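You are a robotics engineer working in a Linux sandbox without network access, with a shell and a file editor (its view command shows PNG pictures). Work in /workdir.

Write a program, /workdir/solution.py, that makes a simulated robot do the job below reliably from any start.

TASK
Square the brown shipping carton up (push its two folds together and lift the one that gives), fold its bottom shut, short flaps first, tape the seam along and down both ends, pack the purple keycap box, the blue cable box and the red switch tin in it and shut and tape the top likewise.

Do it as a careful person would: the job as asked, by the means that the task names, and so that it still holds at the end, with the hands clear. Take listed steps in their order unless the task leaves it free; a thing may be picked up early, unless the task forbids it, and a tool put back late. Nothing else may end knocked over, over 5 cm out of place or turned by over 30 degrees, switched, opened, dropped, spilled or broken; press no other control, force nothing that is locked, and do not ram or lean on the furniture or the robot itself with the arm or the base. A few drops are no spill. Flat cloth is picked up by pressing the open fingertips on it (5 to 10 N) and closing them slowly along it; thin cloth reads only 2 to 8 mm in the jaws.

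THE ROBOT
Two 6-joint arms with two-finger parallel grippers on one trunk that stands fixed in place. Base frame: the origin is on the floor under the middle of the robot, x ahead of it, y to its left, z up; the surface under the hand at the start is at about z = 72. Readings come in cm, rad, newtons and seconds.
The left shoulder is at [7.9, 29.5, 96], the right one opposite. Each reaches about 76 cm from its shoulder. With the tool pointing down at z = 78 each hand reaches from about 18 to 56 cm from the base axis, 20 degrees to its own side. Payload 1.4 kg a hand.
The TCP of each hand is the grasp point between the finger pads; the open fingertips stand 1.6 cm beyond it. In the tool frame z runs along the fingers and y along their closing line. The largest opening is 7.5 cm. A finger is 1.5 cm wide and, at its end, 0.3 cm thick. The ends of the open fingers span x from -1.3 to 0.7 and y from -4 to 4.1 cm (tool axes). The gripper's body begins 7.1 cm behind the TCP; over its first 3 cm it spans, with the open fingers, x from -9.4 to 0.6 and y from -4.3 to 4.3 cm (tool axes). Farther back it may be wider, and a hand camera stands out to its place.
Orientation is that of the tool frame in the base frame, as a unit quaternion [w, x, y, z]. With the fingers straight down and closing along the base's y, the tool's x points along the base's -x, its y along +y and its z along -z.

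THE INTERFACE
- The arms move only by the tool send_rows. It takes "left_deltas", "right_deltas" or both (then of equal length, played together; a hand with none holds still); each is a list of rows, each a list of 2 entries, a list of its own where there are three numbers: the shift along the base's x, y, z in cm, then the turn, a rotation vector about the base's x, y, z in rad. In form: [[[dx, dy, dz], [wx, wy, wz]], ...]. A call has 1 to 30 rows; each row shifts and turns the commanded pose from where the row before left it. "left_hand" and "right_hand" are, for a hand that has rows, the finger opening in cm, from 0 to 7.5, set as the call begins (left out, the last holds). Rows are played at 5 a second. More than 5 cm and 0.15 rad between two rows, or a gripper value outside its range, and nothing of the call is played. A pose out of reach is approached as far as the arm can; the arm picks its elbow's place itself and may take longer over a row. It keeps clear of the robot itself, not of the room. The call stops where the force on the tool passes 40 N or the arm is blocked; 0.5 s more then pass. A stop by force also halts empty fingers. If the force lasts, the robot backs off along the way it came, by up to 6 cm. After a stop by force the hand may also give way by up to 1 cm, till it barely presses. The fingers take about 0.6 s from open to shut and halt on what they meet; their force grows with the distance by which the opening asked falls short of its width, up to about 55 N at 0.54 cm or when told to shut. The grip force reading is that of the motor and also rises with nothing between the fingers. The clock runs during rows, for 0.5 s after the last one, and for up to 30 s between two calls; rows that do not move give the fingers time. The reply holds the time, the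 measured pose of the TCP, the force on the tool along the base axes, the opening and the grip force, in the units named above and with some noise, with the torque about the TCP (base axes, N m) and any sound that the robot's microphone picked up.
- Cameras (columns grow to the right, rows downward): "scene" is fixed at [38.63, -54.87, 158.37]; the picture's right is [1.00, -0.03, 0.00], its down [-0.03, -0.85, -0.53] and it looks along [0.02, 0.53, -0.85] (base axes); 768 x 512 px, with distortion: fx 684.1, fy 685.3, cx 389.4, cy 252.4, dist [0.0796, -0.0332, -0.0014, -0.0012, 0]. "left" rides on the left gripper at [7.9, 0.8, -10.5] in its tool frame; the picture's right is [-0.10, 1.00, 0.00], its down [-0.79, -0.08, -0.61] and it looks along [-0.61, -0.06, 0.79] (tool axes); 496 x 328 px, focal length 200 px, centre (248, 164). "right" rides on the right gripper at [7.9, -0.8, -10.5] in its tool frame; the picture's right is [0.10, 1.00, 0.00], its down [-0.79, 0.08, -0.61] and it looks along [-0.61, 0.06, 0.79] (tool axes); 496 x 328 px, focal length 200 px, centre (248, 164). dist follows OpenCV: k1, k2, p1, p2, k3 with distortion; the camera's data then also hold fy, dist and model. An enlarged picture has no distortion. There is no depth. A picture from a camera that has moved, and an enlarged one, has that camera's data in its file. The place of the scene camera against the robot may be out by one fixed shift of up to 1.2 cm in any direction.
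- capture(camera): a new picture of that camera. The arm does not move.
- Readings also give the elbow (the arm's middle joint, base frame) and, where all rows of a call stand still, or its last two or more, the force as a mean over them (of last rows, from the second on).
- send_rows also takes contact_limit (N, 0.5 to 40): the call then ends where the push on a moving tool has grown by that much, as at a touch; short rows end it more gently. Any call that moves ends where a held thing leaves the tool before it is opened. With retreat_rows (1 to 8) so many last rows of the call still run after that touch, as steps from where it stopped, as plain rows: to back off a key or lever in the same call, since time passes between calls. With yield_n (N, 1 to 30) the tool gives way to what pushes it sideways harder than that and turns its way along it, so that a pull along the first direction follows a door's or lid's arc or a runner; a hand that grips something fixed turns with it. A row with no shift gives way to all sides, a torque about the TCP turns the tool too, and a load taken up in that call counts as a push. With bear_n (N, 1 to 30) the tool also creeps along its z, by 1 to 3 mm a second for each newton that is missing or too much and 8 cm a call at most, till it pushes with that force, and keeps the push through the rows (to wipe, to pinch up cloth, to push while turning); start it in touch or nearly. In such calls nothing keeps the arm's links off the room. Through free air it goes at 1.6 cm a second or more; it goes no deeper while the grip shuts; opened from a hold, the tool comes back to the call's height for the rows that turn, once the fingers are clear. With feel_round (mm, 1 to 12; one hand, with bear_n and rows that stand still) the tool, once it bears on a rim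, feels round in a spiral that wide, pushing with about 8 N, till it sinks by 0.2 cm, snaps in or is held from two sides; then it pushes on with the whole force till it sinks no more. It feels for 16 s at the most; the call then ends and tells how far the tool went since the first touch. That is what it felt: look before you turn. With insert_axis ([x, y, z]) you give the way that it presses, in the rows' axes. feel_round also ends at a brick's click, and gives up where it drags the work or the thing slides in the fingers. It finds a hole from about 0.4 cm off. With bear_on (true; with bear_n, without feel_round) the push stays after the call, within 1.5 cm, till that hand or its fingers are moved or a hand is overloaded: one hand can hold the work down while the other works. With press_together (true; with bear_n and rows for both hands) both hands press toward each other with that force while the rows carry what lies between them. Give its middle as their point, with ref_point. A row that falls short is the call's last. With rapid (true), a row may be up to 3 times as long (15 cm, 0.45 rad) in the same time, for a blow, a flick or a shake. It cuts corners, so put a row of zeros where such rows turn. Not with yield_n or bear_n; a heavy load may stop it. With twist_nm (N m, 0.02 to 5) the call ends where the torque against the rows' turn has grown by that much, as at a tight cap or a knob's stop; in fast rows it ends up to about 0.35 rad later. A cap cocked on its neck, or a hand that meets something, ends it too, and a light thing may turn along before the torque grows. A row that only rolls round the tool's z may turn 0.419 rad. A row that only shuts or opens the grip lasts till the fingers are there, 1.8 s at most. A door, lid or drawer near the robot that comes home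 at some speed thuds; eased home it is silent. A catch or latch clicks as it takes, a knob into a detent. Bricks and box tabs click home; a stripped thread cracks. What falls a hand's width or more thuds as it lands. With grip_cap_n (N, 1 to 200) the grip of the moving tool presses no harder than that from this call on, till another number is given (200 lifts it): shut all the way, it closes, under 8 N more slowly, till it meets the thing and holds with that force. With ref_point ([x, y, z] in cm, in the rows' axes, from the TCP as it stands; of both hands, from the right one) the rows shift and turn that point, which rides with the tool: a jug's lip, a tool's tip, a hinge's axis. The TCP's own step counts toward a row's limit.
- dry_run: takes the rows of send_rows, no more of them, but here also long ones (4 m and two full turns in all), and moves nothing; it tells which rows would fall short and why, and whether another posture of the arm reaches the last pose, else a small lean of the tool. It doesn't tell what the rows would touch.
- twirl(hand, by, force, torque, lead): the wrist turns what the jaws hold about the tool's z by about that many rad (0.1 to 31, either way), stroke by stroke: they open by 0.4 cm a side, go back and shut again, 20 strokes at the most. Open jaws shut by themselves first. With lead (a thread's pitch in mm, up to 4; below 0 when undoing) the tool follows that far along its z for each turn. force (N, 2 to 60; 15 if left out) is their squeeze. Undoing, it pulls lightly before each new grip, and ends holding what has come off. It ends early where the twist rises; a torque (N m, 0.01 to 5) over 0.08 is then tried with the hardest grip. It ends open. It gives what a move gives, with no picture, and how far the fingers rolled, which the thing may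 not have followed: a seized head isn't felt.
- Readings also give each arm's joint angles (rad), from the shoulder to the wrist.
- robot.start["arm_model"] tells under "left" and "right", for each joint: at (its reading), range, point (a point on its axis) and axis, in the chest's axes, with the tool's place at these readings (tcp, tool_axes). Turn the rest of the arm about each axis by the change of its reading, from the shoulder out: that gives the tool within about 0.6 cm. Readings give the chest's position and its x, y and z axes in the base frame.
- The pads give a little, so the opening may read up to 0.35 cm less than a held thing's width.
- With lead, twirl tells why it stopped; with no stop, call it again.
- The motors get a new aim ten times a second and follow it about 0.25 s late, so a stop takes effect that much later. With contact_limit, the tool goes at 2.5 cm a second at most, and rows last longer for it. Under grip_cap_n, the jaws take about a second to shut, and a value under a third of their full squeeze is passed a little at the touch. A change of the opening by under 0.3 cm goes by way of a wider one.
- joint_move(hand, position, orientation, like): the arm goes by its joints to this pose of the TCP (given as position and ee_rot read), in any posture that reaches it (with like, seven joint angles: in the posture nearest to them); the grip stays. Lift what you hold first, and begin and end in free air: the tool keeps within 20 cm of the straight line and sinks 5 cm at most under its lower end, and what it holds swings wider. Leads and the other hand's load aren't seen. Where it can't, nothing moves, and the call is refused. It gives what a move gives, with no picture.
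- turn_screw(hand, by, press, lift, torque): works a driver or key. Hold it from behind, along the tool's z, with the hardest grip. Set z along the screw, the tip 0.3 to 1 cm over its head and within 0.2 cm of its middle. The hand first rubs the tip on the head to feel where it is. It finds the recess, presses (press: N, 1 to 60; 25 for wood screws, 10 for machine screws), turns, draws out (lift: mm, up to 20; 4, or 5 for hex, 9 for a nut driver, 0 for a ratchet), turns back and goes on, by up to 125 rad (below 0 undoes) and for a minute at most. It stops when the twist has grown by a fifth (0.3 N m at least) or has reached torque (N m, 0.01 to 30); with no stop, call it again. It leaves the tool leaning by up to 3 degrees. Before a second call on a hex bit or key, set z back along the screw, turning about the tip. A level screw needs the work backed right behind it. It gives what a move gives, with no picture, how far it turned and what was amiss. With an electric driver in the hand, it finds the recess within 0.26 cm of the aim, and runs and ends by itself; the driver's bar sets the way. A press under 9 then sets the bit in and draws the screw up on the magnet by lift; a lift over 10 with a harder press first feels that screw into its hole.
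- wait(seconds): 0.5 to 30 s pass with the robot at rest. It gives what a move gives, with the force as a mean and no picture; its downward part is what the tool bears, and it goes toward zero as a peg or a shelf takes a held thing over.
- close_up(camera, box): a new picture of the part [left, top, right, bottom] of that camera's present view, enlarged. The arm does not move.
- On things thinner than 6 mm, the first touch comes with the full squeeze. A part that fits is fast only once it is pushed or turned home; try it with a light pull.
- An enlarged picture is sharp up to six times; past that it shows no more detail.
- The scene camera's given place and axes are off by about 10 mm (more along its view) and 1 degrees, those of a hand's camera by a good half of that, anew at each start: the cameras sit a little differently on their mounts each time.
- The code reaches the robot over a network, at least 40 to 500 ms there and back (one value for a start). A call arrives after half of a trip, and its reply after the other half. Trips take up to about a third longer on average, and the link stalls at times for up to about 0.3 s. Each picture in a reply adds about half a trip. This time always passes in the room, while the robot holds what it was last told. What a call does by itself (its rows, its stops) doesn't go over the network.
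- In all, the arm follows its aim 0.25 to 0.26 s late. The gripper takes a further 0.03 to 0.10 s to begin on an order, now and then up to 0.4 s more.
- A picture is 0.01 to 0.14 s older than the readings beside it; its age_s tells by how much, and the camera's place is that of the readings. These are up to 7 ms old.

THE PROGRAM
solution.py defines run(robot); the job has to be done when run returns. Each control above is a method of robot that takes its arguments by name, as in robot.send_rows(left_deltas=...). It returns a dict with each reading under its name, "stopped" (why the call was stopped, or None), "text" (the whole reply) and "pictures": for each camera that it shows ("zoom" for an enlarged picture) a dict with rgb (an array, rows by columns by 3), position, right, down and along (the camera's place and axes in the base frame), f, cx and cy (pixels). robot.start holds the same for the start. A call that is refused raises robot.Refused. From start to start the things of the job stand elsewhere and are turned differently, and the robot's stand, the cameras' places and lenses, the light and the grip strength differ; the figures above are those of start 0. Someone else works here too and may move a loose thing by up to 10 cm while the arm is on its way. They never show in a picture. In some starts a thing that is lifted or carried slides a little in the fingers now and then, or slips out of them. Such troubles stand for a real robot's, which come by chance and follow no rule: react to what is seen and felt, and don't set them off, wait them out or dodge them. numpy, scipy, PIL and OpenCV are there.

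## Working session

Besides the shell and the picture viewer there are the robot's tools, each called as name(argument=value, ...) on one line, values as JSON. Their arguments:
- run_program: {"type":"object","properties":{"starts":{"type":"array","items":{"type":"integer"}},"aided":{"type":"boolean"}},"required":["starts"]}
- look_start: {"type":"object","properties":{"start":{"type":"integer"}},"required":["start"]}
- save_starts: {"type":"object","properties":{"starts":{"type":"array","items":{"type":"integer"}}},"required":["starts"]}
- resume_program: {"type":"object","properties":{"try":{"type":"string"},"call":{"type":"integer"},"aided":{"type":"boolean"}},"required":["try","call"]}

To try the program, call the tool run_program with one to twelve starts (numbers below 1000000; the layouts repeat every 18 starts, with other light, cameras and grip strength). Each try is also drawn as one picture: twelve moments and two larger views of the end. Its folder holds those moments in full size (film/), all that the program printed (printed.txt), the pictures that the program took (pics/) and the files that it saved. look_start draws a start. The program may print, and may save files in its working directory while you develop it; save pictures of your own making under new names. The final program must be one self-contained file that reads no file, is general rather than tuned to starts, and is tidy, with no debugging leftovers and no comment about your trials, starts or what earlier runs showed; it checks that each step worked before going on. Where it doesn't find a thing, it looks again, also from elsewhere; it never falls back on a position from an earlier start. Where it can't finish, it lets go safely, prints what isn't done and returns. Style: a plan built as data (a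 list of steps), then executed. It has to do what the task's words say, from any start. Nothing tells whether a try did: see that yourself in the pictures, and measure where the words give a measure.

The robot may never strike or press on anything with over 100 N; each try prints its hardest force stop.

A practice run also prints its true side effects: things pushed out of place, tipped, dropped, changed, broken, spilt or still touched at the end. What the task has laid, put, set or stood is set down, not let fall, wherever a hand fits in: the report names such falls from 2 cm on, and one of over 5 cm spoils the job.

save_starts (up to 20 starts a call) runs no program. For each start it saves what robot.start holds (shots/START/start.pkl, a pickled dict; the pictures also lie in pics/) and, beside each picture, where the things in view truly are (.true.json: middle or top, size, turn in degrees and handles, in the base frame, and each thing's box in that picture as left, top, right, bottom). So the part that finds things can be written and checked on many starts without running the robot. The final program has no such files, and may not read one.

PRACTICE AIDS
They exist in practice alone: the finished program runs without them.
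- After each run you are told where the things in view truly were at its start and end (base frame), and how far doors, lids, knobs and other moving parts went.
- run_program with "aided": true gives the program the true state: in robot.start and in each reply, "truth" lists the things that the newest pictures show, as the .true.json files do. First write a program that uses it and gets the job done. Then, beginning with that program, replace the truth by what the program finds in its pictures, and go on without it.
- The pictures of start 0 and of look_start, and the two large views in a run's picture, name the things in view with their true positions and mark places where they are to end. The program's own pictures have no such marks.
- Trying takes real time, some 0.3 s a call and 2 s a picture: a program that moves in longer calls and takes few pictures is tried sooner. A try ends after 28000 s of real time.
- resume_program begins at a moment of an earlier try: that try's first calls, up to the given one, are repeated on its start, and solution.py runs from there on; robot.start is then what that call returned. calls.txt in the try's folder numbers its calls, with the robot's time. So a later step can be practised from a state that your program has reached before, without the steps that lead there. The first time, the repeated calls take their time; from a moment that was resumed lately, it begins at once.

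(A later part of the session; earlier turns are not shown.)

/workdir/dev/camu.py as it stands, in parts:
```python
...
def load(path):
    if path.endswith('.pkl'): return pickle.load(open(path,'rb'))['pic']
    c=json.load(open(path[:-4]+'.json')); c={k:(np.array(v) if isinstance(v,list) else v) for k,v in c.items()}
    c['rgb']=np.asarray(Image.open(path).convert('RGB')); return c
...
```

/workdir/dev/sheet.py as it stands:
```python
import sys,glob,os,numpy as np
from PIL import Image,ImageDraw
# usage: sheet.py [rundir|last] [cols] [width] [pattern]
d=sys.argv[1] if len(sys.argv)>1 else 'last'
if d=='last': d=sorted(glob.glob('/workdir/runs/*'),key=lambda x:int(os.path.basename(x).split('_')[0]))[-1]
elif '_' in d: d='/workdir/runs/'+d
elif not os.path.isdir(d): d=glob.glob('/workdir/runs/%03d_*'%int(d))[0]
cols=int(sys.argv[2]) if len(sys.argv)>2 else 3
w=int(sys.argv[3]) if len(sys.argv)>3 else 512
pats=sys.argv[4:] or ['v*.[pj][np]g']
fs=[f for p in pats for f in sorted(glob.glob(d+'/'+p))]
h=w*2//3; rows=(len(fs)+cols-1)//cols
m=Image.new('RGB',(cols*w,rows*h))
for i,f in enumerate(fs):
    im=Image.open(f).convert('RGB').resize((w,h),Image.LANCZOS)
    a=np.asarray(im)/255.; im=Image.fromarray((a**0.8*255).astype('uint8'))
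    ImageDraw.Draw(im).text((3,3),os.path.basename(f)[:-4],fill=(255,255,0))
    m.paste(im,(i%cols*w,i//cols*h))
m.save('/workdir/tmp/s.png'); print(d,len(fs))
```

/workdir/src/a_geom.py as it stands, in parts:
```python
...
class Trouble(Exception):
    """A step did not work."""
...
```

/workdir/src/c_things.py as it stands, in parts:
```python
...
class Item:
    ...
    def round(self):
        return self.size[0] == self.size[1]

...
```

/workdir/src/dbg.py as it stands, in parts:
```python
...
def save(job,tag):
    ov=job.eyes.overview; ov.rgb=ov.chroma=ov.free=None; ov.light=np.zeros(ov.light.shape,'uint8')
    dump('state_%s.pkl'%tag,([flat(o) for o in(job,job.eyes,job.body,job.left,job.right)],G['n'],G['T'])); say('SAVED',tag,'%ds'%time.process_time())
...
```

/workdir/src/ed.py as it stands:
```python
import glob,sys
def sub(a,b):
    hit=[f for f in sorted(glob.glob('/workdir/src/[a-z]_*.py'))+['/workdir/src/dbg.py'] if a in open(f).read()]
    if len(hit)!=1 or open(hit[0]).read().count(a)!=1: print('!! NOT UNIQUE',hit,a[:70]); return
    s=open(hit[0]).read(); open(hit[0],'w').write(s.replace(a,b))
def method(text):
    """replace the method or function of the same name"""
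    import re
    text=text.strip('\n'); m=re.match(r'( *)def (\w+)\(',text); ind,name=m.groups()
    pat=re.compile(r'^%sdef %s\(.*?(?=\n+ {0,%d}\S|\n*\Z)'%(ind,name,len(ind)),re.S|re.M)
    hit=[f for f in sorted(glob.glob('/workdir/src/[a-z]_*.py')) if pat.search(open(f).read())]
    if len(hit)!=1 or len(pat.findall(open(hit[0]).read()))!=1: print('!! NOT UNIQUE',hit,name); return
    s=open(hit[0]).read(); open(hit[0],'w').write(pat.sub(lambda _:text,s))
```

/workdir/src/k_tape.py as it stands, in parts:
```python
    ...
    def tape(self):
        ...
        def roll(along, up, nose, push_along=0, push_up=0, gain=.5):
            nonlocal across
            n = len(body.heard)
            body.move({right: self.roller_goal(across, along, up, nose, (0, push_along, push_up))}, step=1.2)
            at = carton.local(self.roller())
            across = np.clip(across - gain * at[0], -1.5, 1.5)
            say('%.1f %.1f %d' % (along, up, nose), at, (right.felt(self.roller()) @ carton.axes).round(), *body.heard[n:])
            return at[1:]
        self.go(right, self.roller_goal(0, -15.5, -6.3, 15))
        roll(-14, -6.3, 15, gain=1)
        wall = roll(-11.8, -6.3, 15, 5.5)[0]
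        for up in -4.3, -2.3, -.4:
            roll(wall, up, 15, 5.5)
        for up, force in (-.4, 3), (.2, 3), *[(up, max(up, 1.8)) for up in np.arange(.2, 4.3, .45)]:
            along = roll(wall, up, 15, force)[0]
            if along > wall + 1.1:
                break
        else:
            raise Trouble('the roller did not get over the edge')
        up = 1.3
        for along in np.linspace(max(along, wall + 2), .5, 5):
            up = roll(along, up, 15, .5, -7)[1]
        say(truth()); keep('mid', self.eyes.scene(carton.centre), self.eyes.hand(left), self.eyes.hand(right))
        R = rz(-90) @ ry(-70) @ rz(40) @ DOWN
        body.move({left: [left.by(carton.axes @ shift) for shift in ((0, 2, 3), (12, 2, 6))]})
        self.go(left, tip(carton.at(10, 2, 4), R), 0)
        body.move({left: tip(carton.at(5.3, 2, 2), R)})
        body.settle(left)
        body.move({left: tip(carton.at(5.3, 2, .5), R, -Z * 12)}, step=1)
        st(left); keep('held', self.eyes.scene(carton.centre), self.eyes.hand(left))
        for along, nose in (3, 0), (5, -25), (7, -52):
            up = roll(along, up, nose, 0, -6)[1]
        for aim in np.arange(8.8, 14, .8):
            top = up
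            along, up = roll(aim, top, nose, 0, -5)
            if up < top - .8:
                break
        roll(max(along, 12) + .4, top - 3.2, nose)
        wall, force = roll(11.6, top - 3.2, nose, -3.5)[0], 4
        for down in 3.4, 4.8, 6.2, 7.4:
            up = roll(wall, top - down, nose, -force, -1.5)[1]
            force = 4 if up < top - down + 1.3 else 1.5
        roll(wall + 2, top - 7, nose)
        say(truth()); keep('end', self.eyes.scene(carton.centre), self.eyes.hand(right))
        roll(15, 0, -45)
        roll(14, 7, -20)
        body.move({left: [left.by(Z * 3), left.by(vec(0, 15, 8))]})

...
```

View /workdir/tmp/s.png

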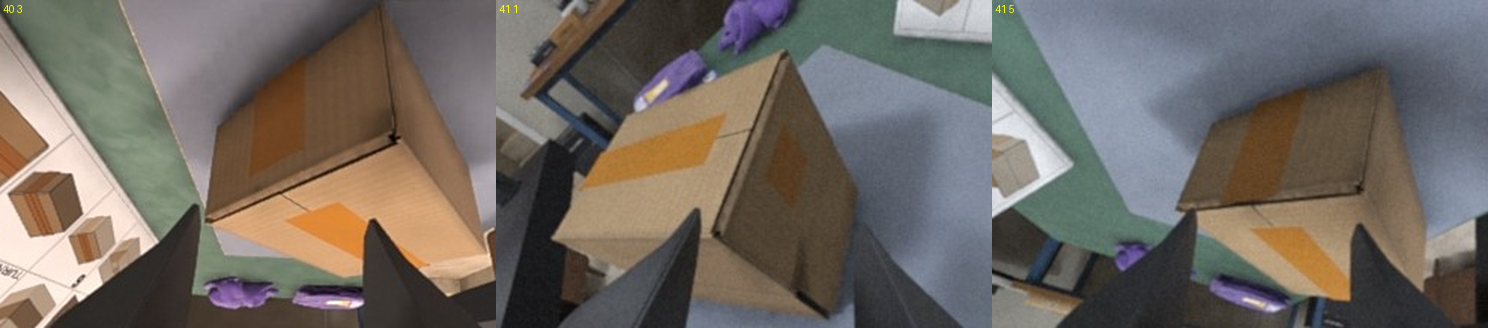

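```bash
cd /workdir/runs; f(){ grep -E '^#[0-9]+ -?[0-9.]+ -?[0-9.]+ 15 ' 062_start$1/log.txt | awk -v a=$2 -v b=$3 '{n=substr($1,2)+0} n>=a&&n<=b' | sed -n '2,$p' | head -n -3 | sed 's/ 15 / /; s/  */ /g'; echo; }; f 40 600 667; f 41 300 377; f 41 730 807;  for s in 36 37 39 40 41 42 44 46; do echo -n "$s: "; grep snap 062_start$s/log.txt | grep '^#' | awk '{printf "%s(%s,%s) ",$1,$2,$3}'; echo; done; cd ..; python3 dev/sheet.py 062_start46 3 500 'v*_end.jpg' >/dev/null; python3 - <<'E'
from PIL import Image
import glob
fs=sorted(glob.glob('/workdir/runs/062_start46/v*_end.jpg'))[:2]+sorted(glob.glob('/workdir/runs/062_start39/v*_end.jpg'))[:1]+sorted(glob.glob('/workdir/runs/062_start42/v*_end.jpg'))[:1]
W=Image.new('RGB',(1400,934))
for i,f in enumerate(fs): W.paste(Image.open(f).resize((700,467),Image.LANCZOS),(i%2*700,i//2*467))
W.save('/workdir/tmp/s.png')
E
```

```text
#604 -11.8 -6.3 [ 0.1 -12.7 -7. ] [0. 6. 0.] rip
#605 -12.7 -4.3 [ -0.1 -12.7 -5.3] [-2. 5. 3.] rip
#606 -12.7 -2.3 [ -0.3 -12.8 -3.8] [-1. 5. 3.] snap rip
#607 -12.7 -0.4 [ -0.2 -12.8 -1.7] [-1. 5. 3.] rip
#608 -12.7 -0.4 [ -0.1 -13. -1.6] [0. 3. 2.]
#609 -12.7 0.2 [ -0. -13. -0.9] [0. 3. 2.]
#610 -12.7 0.2 [ 0. -13.1 -0.9] [0. 2. 2.]
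#611 -12.7 0.7 [ 0.1 -13.1 -0.9] [-1. 2. 2.]
#612 -12.7 1.1 [ 0.2 -13.1 -0.2] [-1. 2. 2.]
#613 -12.7 1.6 [ 0.2 -13.2 0.1] [-2. 2. 2.]
#614 -12.7 2.0 [ -0. -12.5 1. ] [-1. 1. 2.]
#615 -12.7 2.5 [ -0. -12.5 1.2] [-2. 2. 2.]
#616 -12.7 2.9 [ -0.2 -11.6 2.2] [-1. 2. 1.]
#617 -12.7 3.4 [-0.7 -8.2 3.2] [0. 0. 2.]
#618 -8.2 1.3 [-0.3 -7.3 1.1] [ 4. 1. -9.] snap rip
#619 -6.0 1.1 [ 0.8 -5.5 1.1] [ 1. 0. -7.] rip

#312 -11.8 -6.3 [ 0. -12. -6.6] [ 1. 6. -1.]
#313 -12.0 -4.3 [ 0.2 -12.1 -4.9] [-0. 6. -0.]
#314 -12.0 -2.3 [ 0.2 -12. -3.3] [-1. 6. 0.] rip
#315 -12.0 -0.4 [ 0.1 -12. -1.4] [-1. 6. 0.]
#316 -12.0 -0.4 [ -0.2 -12.3 -1.3] [-1. 3. 2.]
#317 -12.0 0.2 [ -0.2 -12.3 -1. ] [-1. 3. 2.]
#318 -12.0 0.2 [ -0.1 -12.5 -0.7] [-0. 2. 1.]
#319 -12.0 0.7 [ -0.1 -12.4 -0.4] [-0. 2. 1.]
#320 -12.0 1.1 [ -0. -12.4 0.2] [0. 2. 1.]
#321 -12.0 1.6 [ 0.1 -12.2 1.1] [ 0. 2. -1.]
#322 -12.0 2.0 [ 0. -11.8 1.4] [-0. 2. -1.]
#323 -12.0 2.5 [ -0.1 -11.6 2.3] [ 0. 2. -1.]
#324 -12.0 2.9 [-0.5 -8.4 3. ] [ 0. 1. -0.]
#325 -8.4 1.3 [-0.4 -6.6 1.6] [ 2. 0. -8.] snap rip
#326 -6.2 1.6 [ 0.1 -5.5 1.6] [ 2. 0. -8.] rip

#742 -11.8 -6.3 [ 0.1 -12. -6.8] [ 1. 6. -1.] rip
#743 -12.0 -4.3 [ 0.1 -12.1 -4.7] [1. 6. 0.] rip
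#744 -12.0 -2.3 [ 0.1 -12.1 -2.7] [0. 6. 0.] snap rip
#745 -12.0 -0.4 [ 0.1 -12.1 -0.8] [-0. 6. -0.] rip
#746 -12.0 -0.4 [ -0. -12.3 -0.7] [0. 3. 1.]
#747 -12.0 0.2 [ -0. -12.3 -0.6] [-0. 3. 1.]
#748 -12.0 0.2 [ -0. -12.4 -0.6] [-0. 2. 1.]
#749 -12.0 0.7 [ -0.1 -12.4 -0.2] [-0. 2. 1.]
#750 -12.0 1.1 [ -0. -12.4 0.2] [-0. 2. 1.]
#751 -12.0 1.6 [ 0. -12.3 0.8] [-0. 2. 0.]
#752 -12.0 2.0 [ 0. -11.8 1.6] [ 0. 2. -1.]
#753 -12.0 2.5 [ -0.1 -11.6 2. ] [ 0. 3. -1.]
#754 -12.0 2.9 [-0.6 -8.3 3. ] [1. 1. 0.]
#755 -8.3 1.3 [-0.2 -6.8 1.7] [ 3. 1. -9.] snap rip
#756 -6.1 1.7 [ 0.2 -5.7 1.7] [ 2. 1. -9.] rip

36: #334(14.0,7.0) #603(-11.9,-2.3) #638(11.5,-5.0) #644(14.0,7.0) 
37: #336(14.0,7.0) #600(-11.9,-2.3) #637(12.0,-4.5) #643(14.0,7.0) 
39: #453(14.0,7.0) #727(-12.0,-2.3) #738(-8.2,1.3) #817(-12.1,-2.3) #906(-12.0,-2.3) 
40: #344(14.0,7.0) #606(-12.7,-2.3) #618(-8.2,1.3) #644(10.9,-4.4) #650(14.0,7.0) #699(-13.0,-2.3) #735(10.6,-4.3) #741(14.0,7.0) 
41: #325(-8.4,1.3) #358(14.0,7.0) #448(14.0,7.0) #744(-12.0,-2.3) #755(-8.3,1.3) #782(12.0,-4.4) #788(14.0,7.0) #836(-12.1,-2.3) #872(11.7,-4.5) #878(14.0,7.0) 
42: #355(14.0,7.0) #618(-12.1,-2.3) #709(-12.0,-2.3) #745(11.3,-4.4) #751(14.0,7.0) 
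44: #352(14.0,7.0) 
46: #415(14.0,7.0) #679(-11.7,-4.3) #769(-11.9,-2.3) #859(-11.9,-2.3) 
```

View /workdir/tmp/s.png

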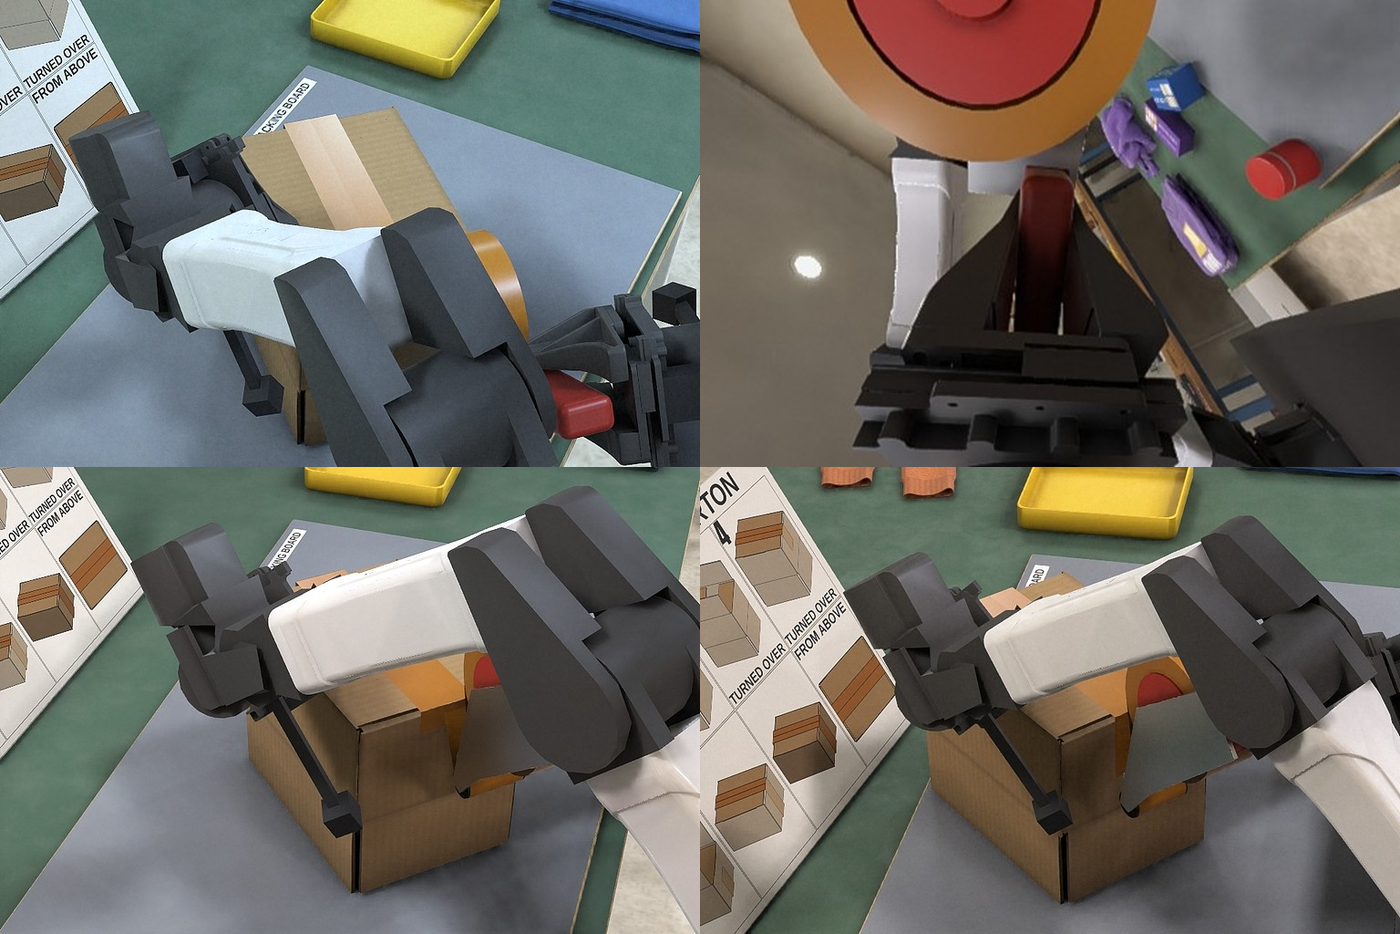

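```bash
cd /workdir; grep -n -m6 -B1 -A1 'capture' runs/062_start46/calls.txt | head -5 | cut -c1-100; python3 - <<'E'
import glob,json,numpy as np
from PIL import Image
best=[]
for s,g in ((36,(34.7,-40.5)),(39,(46,-54.2)),(42,(34.9,-51.6))):
    P=np.array([g[0]+13,g[1]-3,76])
    for f in sorted(glob.glob(f'runs/062_start{s}/pics/*.json'))[:75]:
        j=json.load(open(f)); d=P-j['position']; z=d@j['along']; fx=j.get('f',j.get('fx'))
        u=j['cx']+fx*(d@j['right'])/z; v=j['cy']+fx*(d@j['down'])/z
        W=Image.open(f[:-5]+'.png').size
        if z>0 and 20<u<W[0]-20 and 20<v<W[1]-20: best.append((fx/z,s,f,u,v))
out=Image.new('RGB',(1500,500))
for i,s in enumerate((36,39,42)):
    k,_,f,u,v=sorted([b for b in best if b[1]==s],key=lambda b:(-round(b[0]/3),b[2]))[0]; r=k*9
    out.paste(Image.open(f[:-5]+'.png').crop((u-r-k*2,v-r,u+r-k*2,v+r)).resize((500,500),Image.LANCZOS),(i*500,0)); print(f,k)
out.save('tmp/s.png')
E
```

```text
5-5 18.2 s send_rows
6:6 18.3 s capture
7-7 23.1 s send_rows
8:8 23.2 s capture
9:9 23.3 s capture
runs/062_start36/pics/146_right.json 10.729659783947568
runs/062_start39/pics/136_zoom.json 12.576454146391281
runs/062_start42/pics/129_zoom.json 12.622638181858616
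```

View /workdir/tmp/s.png

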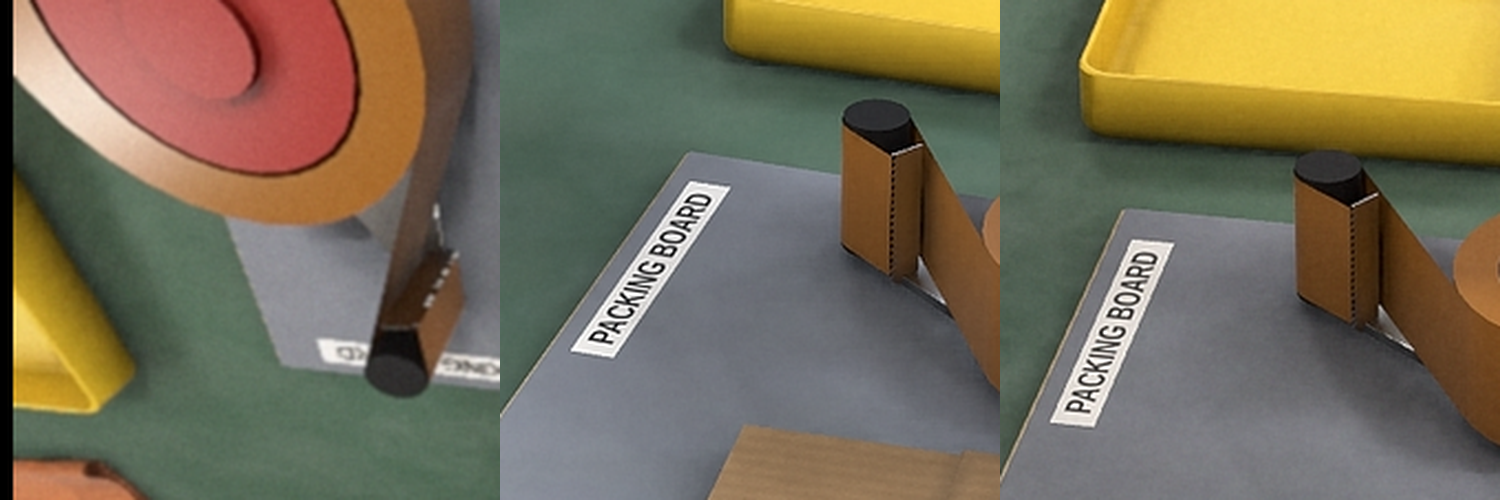

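```bash
cd /workdir/src; cat > /tmp/e.py <<'E'
from ed import *
sub('''        for up in -4.3, -2.3, -.4:
            roll(wall, up, 15, 5.5)
        for up, force in (-.4, 3), (.2, 3), *[(up, max(up, 1.8)) for up in np.arange(.2, 4.3, .45)]:
            along = roll(wall, up, 15, force)[0]
            if along > wall + 1.1:
                break
        else:
            raise Trouble('the roller did not get over the edge')
        up = 1.3
        for along in np.linspace(max(along, wall + 2), .5, 5):
            up = roll(along, up, 15, .5, -7)[1]
''','''        for aim in -4.3, -2.3, -.4, .4, 1, 1.5, 2:
            up = roll(wall, aim, 15, 5.5 if aim < 0 else 4)[1]
            if up > -.3:
                break
        roll(wall - .6, up + 1, 15)
        roll(wall - .3, 3.4, 15)
        aim = edge = wall + 1.9
        for _ in range(3):
            along = roll(aim, 3.2, 15)[0]
            if abs(along - edge) < .4:
                break
            aim += (edge - along) * .7
        up = roll(aim - .3, 1.4, 15, 0, -6)[1]
        for along in np.linspace(edge + 2, .5, 4):
            up = roll(along, up, 15, .5, -7)[1]
''')
sub('''        roll(max(along, 12) + .4, top - 3.2, nose)
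        wall, force = roll(11.6, top - 3.2, nose, -3.5)[0], 4
        for down in 3.4, 4.8, 6.2, 7.4:
            up = roll(wall, top - down, nose, -force, -1.5)[1]
            force = 4 if up < top - down + 1.3 else 1.5
''','''        for down in 2.8, 3.4, 4:
            roll(13.6, up + .3, nose)
            roll(13.2, top - down, nose)
            wall, up = roll(11.6, top - down, nose, -3.5)
            if up < top - 2.3:
                break
        for down in 4.4, 6, 7.4:
            roll(wall, top - down, nose, -4, -1.5)
''')
E
PYTHONPATH=.:$PYTHONPATH python3 /tmp/e.py; cd ../runs; awk '/^#28[5-9]|^#29|^#3[01]|\[3[01]/' 062_start47/log.txt | cut -c1-170 | sed 's/  */ /g' | tail -n 22; cd ..;  python3 dev/sheet.py 062_start47 3 500 'v*_fail310.jpg'
```

```text
#223 see [44.2 -9.7 85.2] 6 w93 [30. -1. 25. 0.] 0.89 363 T [ 44. -10.4 85.3] 7 t90 w92 b 27 -1 25 0 t 0 0 0 1
#289 see [ 45.6 -16.7 85.3] 45 w89 [86. 36. 86. 40.] 0.88 203 T [ 45.5 -17.4 85.3] 45 t90 w90 b 85 36 86 39 t 0 0? 0 0
#293 spot tape [ 43.7 -50.7 46.1 0. 0. 0. ] 0.89 75 [41.7, -54.6, 75.8] 45.0
#302 see [ 45.6 -16.6 85.2] 45 w89 [85. 37. 85. 38.] 0.84 289 T [ 45.5 -17.4 85.3] 45 t90 w90 b 85 36 86 39 t 0? 0 0 0
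#305 4 [0.1 6.7 4.1] [ 0.8 -0.9 -3. ] T [ 45.6 -17.2 85.3] 45 t90 w90 b 86 47 86 47 t 0? 2 0 0
#306 2 [0.1 7. 1.8] [ 1.5 -1.4 -10.3] T [ 45.6 -17.4 85.3] 45 t90 w90 b 88 62 88 70 t 0? 1 0 1
#307 0.8 [0.2 7.1 0.4] [ 1.7 -1.5 -13.7] T [ 45.5 -17.4 85.3] 45 t90 w90 b 89 76 89 90 t 0? 0 0 1
#308 0.3 [0.1 7. 0.2] [ 2.6 -2.3 -13.1] T [ 45.6 -17.4 85.3] 45 t90 w90 b 90 85 90 90 t 0? 2 0 1
 [310] stopped in row 1 (right hand): the held thing left the tool; the commanded pose is now the measured one
#310 TROUBLE #310 stopped in row 1 (right hand): the held thing left the tool; the commanded pose is now the [('seal', 1743), ('tape', 1699), ('roll', 1693)] T [ 45.6 -17
#318 see [ 45.9 -16.7 85.3] 46 w90 [91. 91. 89. 55.] 1.00 218 T? [ 45.8 -17.6 85.3] 46 t90 w90? b 87? 49? 87? 52? t 0? 1? 0? 1?
/workdir/runs/062_start47 3
```

View /workdir/tmp/s.png

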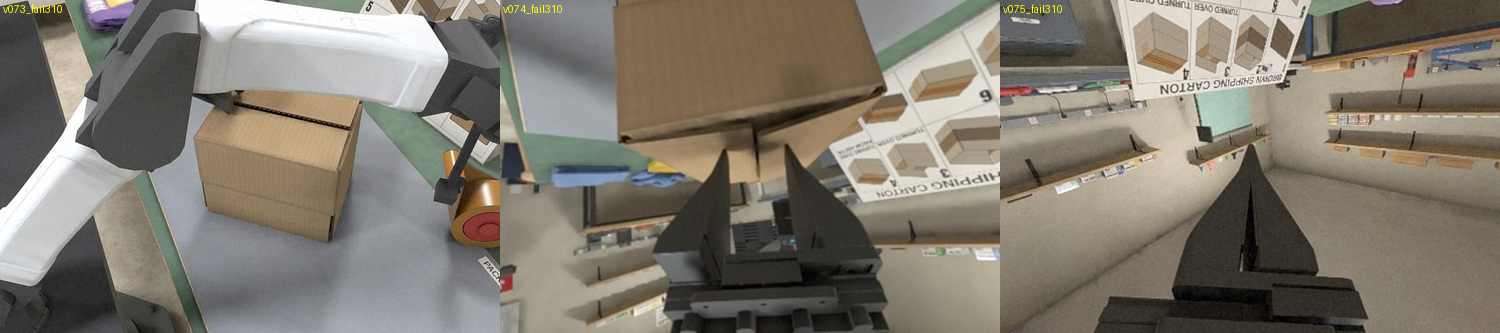

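```bash
cd /workdir; sed -n '294,311p' runs/062_start47/calls.txt | tr '\n' ';'; grep -E '\[(29|30)[0-9]\]' runs/062_start47/log.txt; grep 'spot tape' runs/062_start47/log.txt | tail -n 6 | sed 's/  */ /g'; python3 - <<'E'
import glob
from PIL import Image
d='runs/062_start47/'
fs=sorted(glob.glob(d+'v*_fail336.jpg'))[:1]+sorted(glob.glob(d+'pics/*right.png'))[-5:-3]
W=Image.new('RGB',(1500,333))
for i,f in enumerate(fs): W.paste(Image.open(f).resize((500,333),Image.LANCZOS),(i*500,0))
W.save('tmp/s.png')
E
```

```text
294 625.5 s send_rows;295 627.3 s send_rows;296 628.5 s send_rows;297 630.9 s send_rows;298 632.5 s send_rows;299 634.9 s send_rows;300 641.1 s send_rows;301 641.4 s close_up;302 641.8 s capture;303 643.2 s send_rows;304 644.4 s send_rows;305 646.4 s send_rows;306 648.2 s send_rows;307 649.6 s send_rows;308 650.8 s send_rows;309 657.9 s send_rows;310 658.9 s send_rows;311 659.2 s close_up;#347 spot tape [ 43.7 -50.7 46.1 0. 0. 0. ] 0.00 0 [73.1, -41.1, 77.6] 148.0
#350 spot tape [ 43.7 -50.7 46.1 0. 0. 0. ] 0.00 0 [73.1, -41.1, 77.6] 148.0
#353 spot tape [ 78.3 -45.3 336. -0.9 0. 0. ] 0.21 14 [73.1, -41.1, 77.6] 148.0
#356 spot tape [ 43.7 -50.7 46.1 0. 0. 0. ] 0.00 0 [73.1, -41.1, 77.6] 148.0
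#359 spot tape [ 69.2 -39.1 0. 0. 0. 0. ] 0.12 16 [73.1, -41.1, 77.6] 148.0
#362 spot tape [ 69.3 -39.1 0. 0. 0. 0. ] 0.08 17 [73.1, -41.1, 77.6] 148.0
```

View /workdir/tmp/s.png

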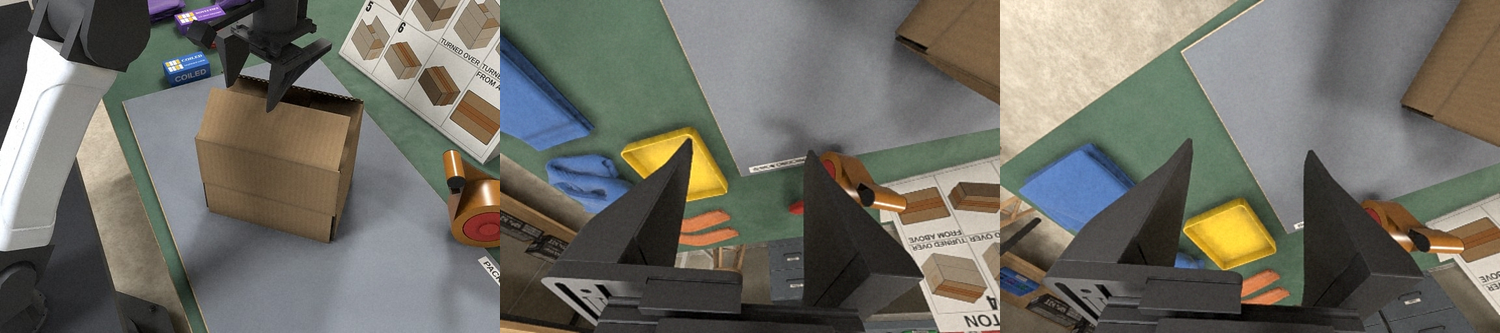

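```bash
cd /workdir; awk '/STEP 4/{p=1} p' runs/062_start43/log.txt | grep -v '^Could' | sed 's/ b [-0-9?]* .*//; s/  */ /g; s/\[-*0. -*0. -*0. -*0.\]//' | cut -c1-130 | head -36; grep 'spot purp' runs/062_start44/log.txt | sed 's/  */ /g' | head -5;  python3 - <<'E'
import glob
from PIL import Image
fs=sorted(glob.glob('runs/062_start44/v*_fail430.jpg'))[:1]+[f for f in sorted(glob.glob('runs/062_start44/v*_purp.jpg')) if f>sorted(glob.glob('runs/062_start44/v*_roll.jpg'))[0]][:2]
W=Image.new('RGB',(1500,333))
for i,f in enumerate(fs): W.paste(Image.open(f).resize((500,333),Image.LANCZOS),(i*500,0))
W.save('tmp/s.png')
E
```

```text
#121 STEP 4 square the carton up
#122 see [ 37.7 -27. 73.6] -1 w177 [ 0. 0. -0. 0.] 1.00 130 T [ 37.8 -27.2 73.5] 0 t0 w178
#128 see [ 37.8 -27. 73.5] -1 w177 [ 0. 1. -0. 0.] 0.98 167 T [ 37.8 -27.2 73.5] 0 t0 w178
#132 clamped [-0.7 19.3 -0.1] [ 0.6 -18.3 0.1] T [ 37.8 -25.7 73.5] 0 t0
#133 slid [-0.2 17.9 -0.1] [ 0.5 -18.1 0.4] T [ 41.1 -17.2 73.8] 4 t1
#137 see [ 41.1 -16.8 73.6] 2 w177 [ 0. 0. -0. -0.] 0.95 173 T [ 41. -17.1 73.5] 3 t0 w178
#142 see [ 41.1 -16.8 73.5] 2 w177 [ 0. 1. -0. 0.] 0.97 185 T [ 41. -17.1 73.5] 3 t0 w178
#147 10 [-0.3 11.3 -0.8] [ 0.3 -23.9 0.2] [-0.2 8.7 0.2] 0.15 T [ 41. -15.6 73.5] 3 t0 w178
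#148 18 [-0.3 11.2 -0.7] [ 0.1 -23.5 0.5] [-1. 16.1 4.2] 0.29 T [ 41. -15.5 73.7] 3 t0 w178
#149 24 [-0.3 11.1 -0.7] [ 0. -23.2 0.6] [-1.2 21.7 3.9] 0.39 T [ 40.9 -15.5 73.8] 3 t1 w178
#150 29 [-0.3 11. -0.6] [ 0. -23. 0.9] [-1.6 26.2 2.3] 0.48 T [ 40.9 -15.4 73.9] 3 t1 w178
#151 (65, 7) 35.80441036176398 [-0.1 12.5 -1. ] T [ 40.8 -13.4 79.5] 2 t19 w177
#153 (5, 0) 38.25064553241065 [ 0. 11.9 -1. ] T [ 41.1 -15.7 73.5] 2 t0 w178
#153 TROUBLE #153 the folds did not give [('square', 1447)] T [ 41.1 -15.7 73.5] 2 t0 w178
#165 see [ 41.1 -15.2 73.6] 1 w177 [ 0. 1. -0. 0.] 0.99 126 T? [ 41.1 -15.4 73.5] 2 t0 w178?
#171 see [ 41.1 -15.1 73.5] 1 w177 [ 0. 1. -0. 0.] 0.97 186 T [ 41.1 -15.4 73.5] 2 t0 w178
#176 10 [0.2 9.3 0.3] [ -0.2 -19.8 0.2] [-0.3 1.1 1.2] 0.03 T [41. -9.5 73.5] 1 t0 w178
#177 18 [-0.3 7.1 1.5] [ -1.9 -16.1 1.4] [0.9 0.2 3.7] 0.03 T [40.6 -5.9 73.5] -2 t0 w178
#178 24 [-0.5 5.4 2.7] [ -2.2 -13. 2.3] [ 0.8 -0.7 3.3] 0.02 T [40.6 -5.7 73.5] -2 t0 w178
#179 31 [-1. 3.4 4.1] [ -2.7 -10.1 3.6] [ 0.4 -0.6 2.4] 0.02 T [40.6 -5.7 73.5] -2 t0 w178
#180 (65, 7) 27.017289874694974 [-0.3 10.2 0.2] T [40.6 -5.7 73.5] -2 t0 w178
#181 (105, 3) 22.16767786637884 [-0.3 11.1 -0.2] T [40.6 -5.7 73.5] -2 t0 w178
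#184 T [40.6 -5.7 73.5] -2 t0 w178
#188 see [40.8 -7.5 80.4] -1 w78 [ 0. 1. -0. 0.] 0.29 70 T [40.6 -5.7 73.5] -2 t0 w178
#190 see [41. -2.8 80.6] -1 w89 [ 0. 1. -0. 0.] 0.44 75 T [40.6 -5.7 73.5] -2 t0 w178
#193 see [37. -0.5 80.3] -2 w110 [-0. 1. -0. 0.] 0.41 56 T? [40.6 -5.7 73.5] -2 t0 w178?
#193 TROUBLE #193 the carton is not as it should be [('square', 1456), ('see_carton', 1148)] T? [40.6 -5.7 73.5] -2 t0 w178?
#198 see [40.8 -6.1 80.7] -2 w91 [-0. 1. -0. 0.] 0.17 36 T? [40.6 -5.7 73.5] -2 t0 w178?
#199 see [38.4 -1.4 80.8] 17 w93 [-0. 1. -0. 0.] 0.12 18 T? [40.6 -5.7 73.5] -2 t0 w178?
#200 see [35.1 0.8 80.7] 14 w92 [-0. 1. -0. 0.] 0.13 16 T? [40.6 -5.7 73.5] -2 t0 w178?
#200 TROUBLE #200 the carton is not as it should be [('square', 1434), ('see_carton', 1148)] T? [40.6 -5.7 73.5] -2 t0 w178?
#415 spot purp [ 51.8 23.2 180.1 -0.9 0.3 0.5] 0.49 74 [52.3, 23.1, 73.5] 1.0
#418 spot purp [ 51.7 23.2 180.2 -0.9 0.3 0.3] 0.52 81 [52.3, 23.1, 73.5] 1.0
#421 spot purp [ 51.9 23.5 180.6 -0.9 0.3 0.4] 0.52 81 [52.3, 23.1, 73.5] 1.0
#424 spot purp [ 51.5 23.2 180.3 -0.9 0. 0.3] 0.53 82 [52.3, 23.1, 73.5] 1.0
#427 spot purp [ 51.9 23.2 180.7 -0.9 0.3 0.2] 0.32 40 [52.3, 23.1, 73.5] 1.0
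```

View /workdir/tmp/s.png

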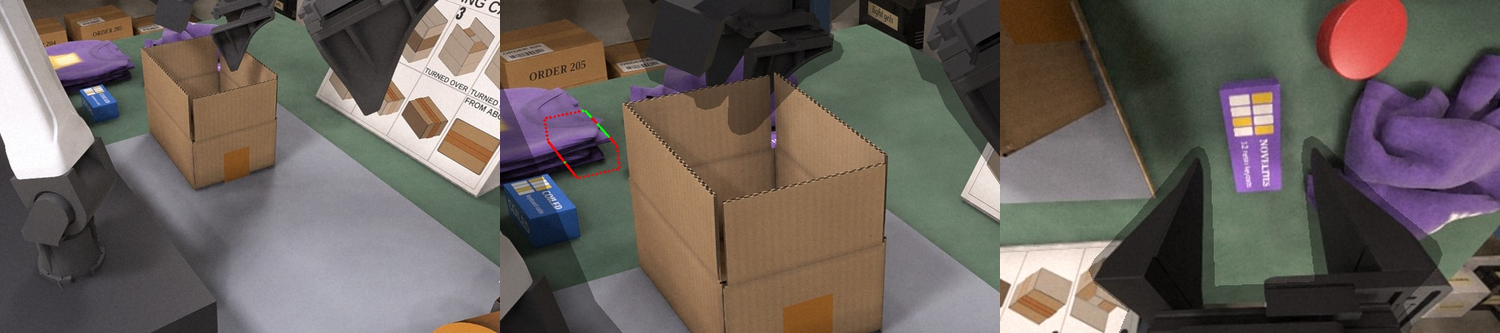

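```bash
cd /workdir
for s in 36 37 39 40 41 42 44 46 47; do echo -n "$s: "; awk '/STEP 4/{p=1} /STEP 5/{p=0} p' runs/062_start$s/log.txt | grep -E '^#[0-9]+ ([0-9]+ \[|\(65)' | sed -E 's/^#[0-9]+ ([0-9]+|\(65).*(t[0-9]+ w[0-9]+).*/\1:\2/' | tr '\n' ' '; echo; done; awk '/STEP 4/{p=1} /STEP 5/{p=0} p' runs/062_start40/log.txt | grep -E '^#[0-9]+ ([0-9]+ \[|\()' | sed 's/ b [-0-9?]* .*//; s/  */ /g'; awk '/STEP 14/{p=1} /STEP 15/{p=0} p' runs/062_start41/log.txt | sed 's/ T?* \[.*//; s/  */ /g' | cut -c1-120 | head
```

```text
36: 10:t0 w178 18:t2 w178 24:t0 w173 28:t0 w172 (65:t0 w120 
37: 10:t0 w178 18:t0 w174 24:t0 w173 28:t0 w173 (65:t0 w123 
39: 10:t0 w178 18:t0 w175 24:t0 w174 29:t0 w174 (65:t0 w125 
40: 10:t0 w178 18:t0 w175 24:t0 w173 29:t0 w173 (65:t0 w122 
41: 10:t0 w178 18:t2 w178 24:t0 w173 28:t0 w173 (65:t0 w125 
42: 10:t0 w178 18:t1 w178 24:t0 w174 29:t0 w174 (65:t0 w122 
44: 10:t0 w178 18:t1 w178 24:t0 w174 29:t0 w174 (65:t0 w124 
46: 10:t0 w178 18:t1 w178 24:t0 w173 28:t0 w172 (65:t0 w121 
47: 10:t0 w178 18:t2 w177 24:t0 w172 29:t0 w171 (65:t0 w121 
#135 10 [-0.1 11.5 -0.1] [ 0.3 -24.4 -0. ] [ 0. 10. -0.3] 0.15 T [ 38.3 -17.6 73.5] 0 t0 w178
#136 18 [-0.1 11.4 0. ] [ 0.2 -24.1 0.7] [-0.3 17.4 2.5] 0.29 T [ 38.3 -17.6 73.9] -1 t0 w175
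#137 24 [-0. 11.2 0.1] [ 0.2 -23.8 1. ] [-0.4 22.9 0.9] 0.39 T [ 38.3 -17.4 74. ] -1 t0 w173
#138 29 [-0. 11.1 0.1] [ 0.2 -23.6 1.2] [-0.5 27.3 -0.4] 0.47 T [ 38.3 -17.4 74.2] -1 t0 w173
#139 (65, 7) 32.30989050696893 [-0.1 11.9 -0. ] T [ 38.3 -13.8 79.6] -1 t0 w122
#140 (105, 3) 24.724854615938227 [-0. 11.9 -0. ] T [38.5 -8.6 80.8] -1 t1 w78
#500 STEP 14 pack the purple keycap box
#503 see [39.3 -0.9 78. ] -4 w89 [-1. 0. -0. -0.] 0.88 244
#510 spot purp [56.8 21.7 -0.3 -0.9 -0.4 0.5] 0.79 87 [60.9, 20.6, 73.5] 179.0
Could not pack the purple keycap box: no way to take the purple keycap box
#510 TROUBLE #510 no way to take the purple keycap box [('pack', 1841), ('put_in', 1851), ('pick', 1212)]
#517 see [39.4 -1. 77.9] -4 w89 [-1. 0. -1. -0.] 0.95 206
#538 spot purp [45.9 23.2 -0.7 -0.9 0. -0.1] 0.71 105 [45.9, 22.8, 73.5] 179.0
#541 spot purp [46. 23.3 -0.5 -0.9 0. 0.4] 0.72 104 [45.9, 22.8, 73.5] 179.0
#544 spot purp [46.1 23.3 -0.4 -0.9 -0.1 0.5] 0.74 98 [45.9, 22.8, 73.5] 179.0
#552 see [39.5 -1. 77.8] -4 w89 [-0. 1. -1. -0.] 0.93 309
```

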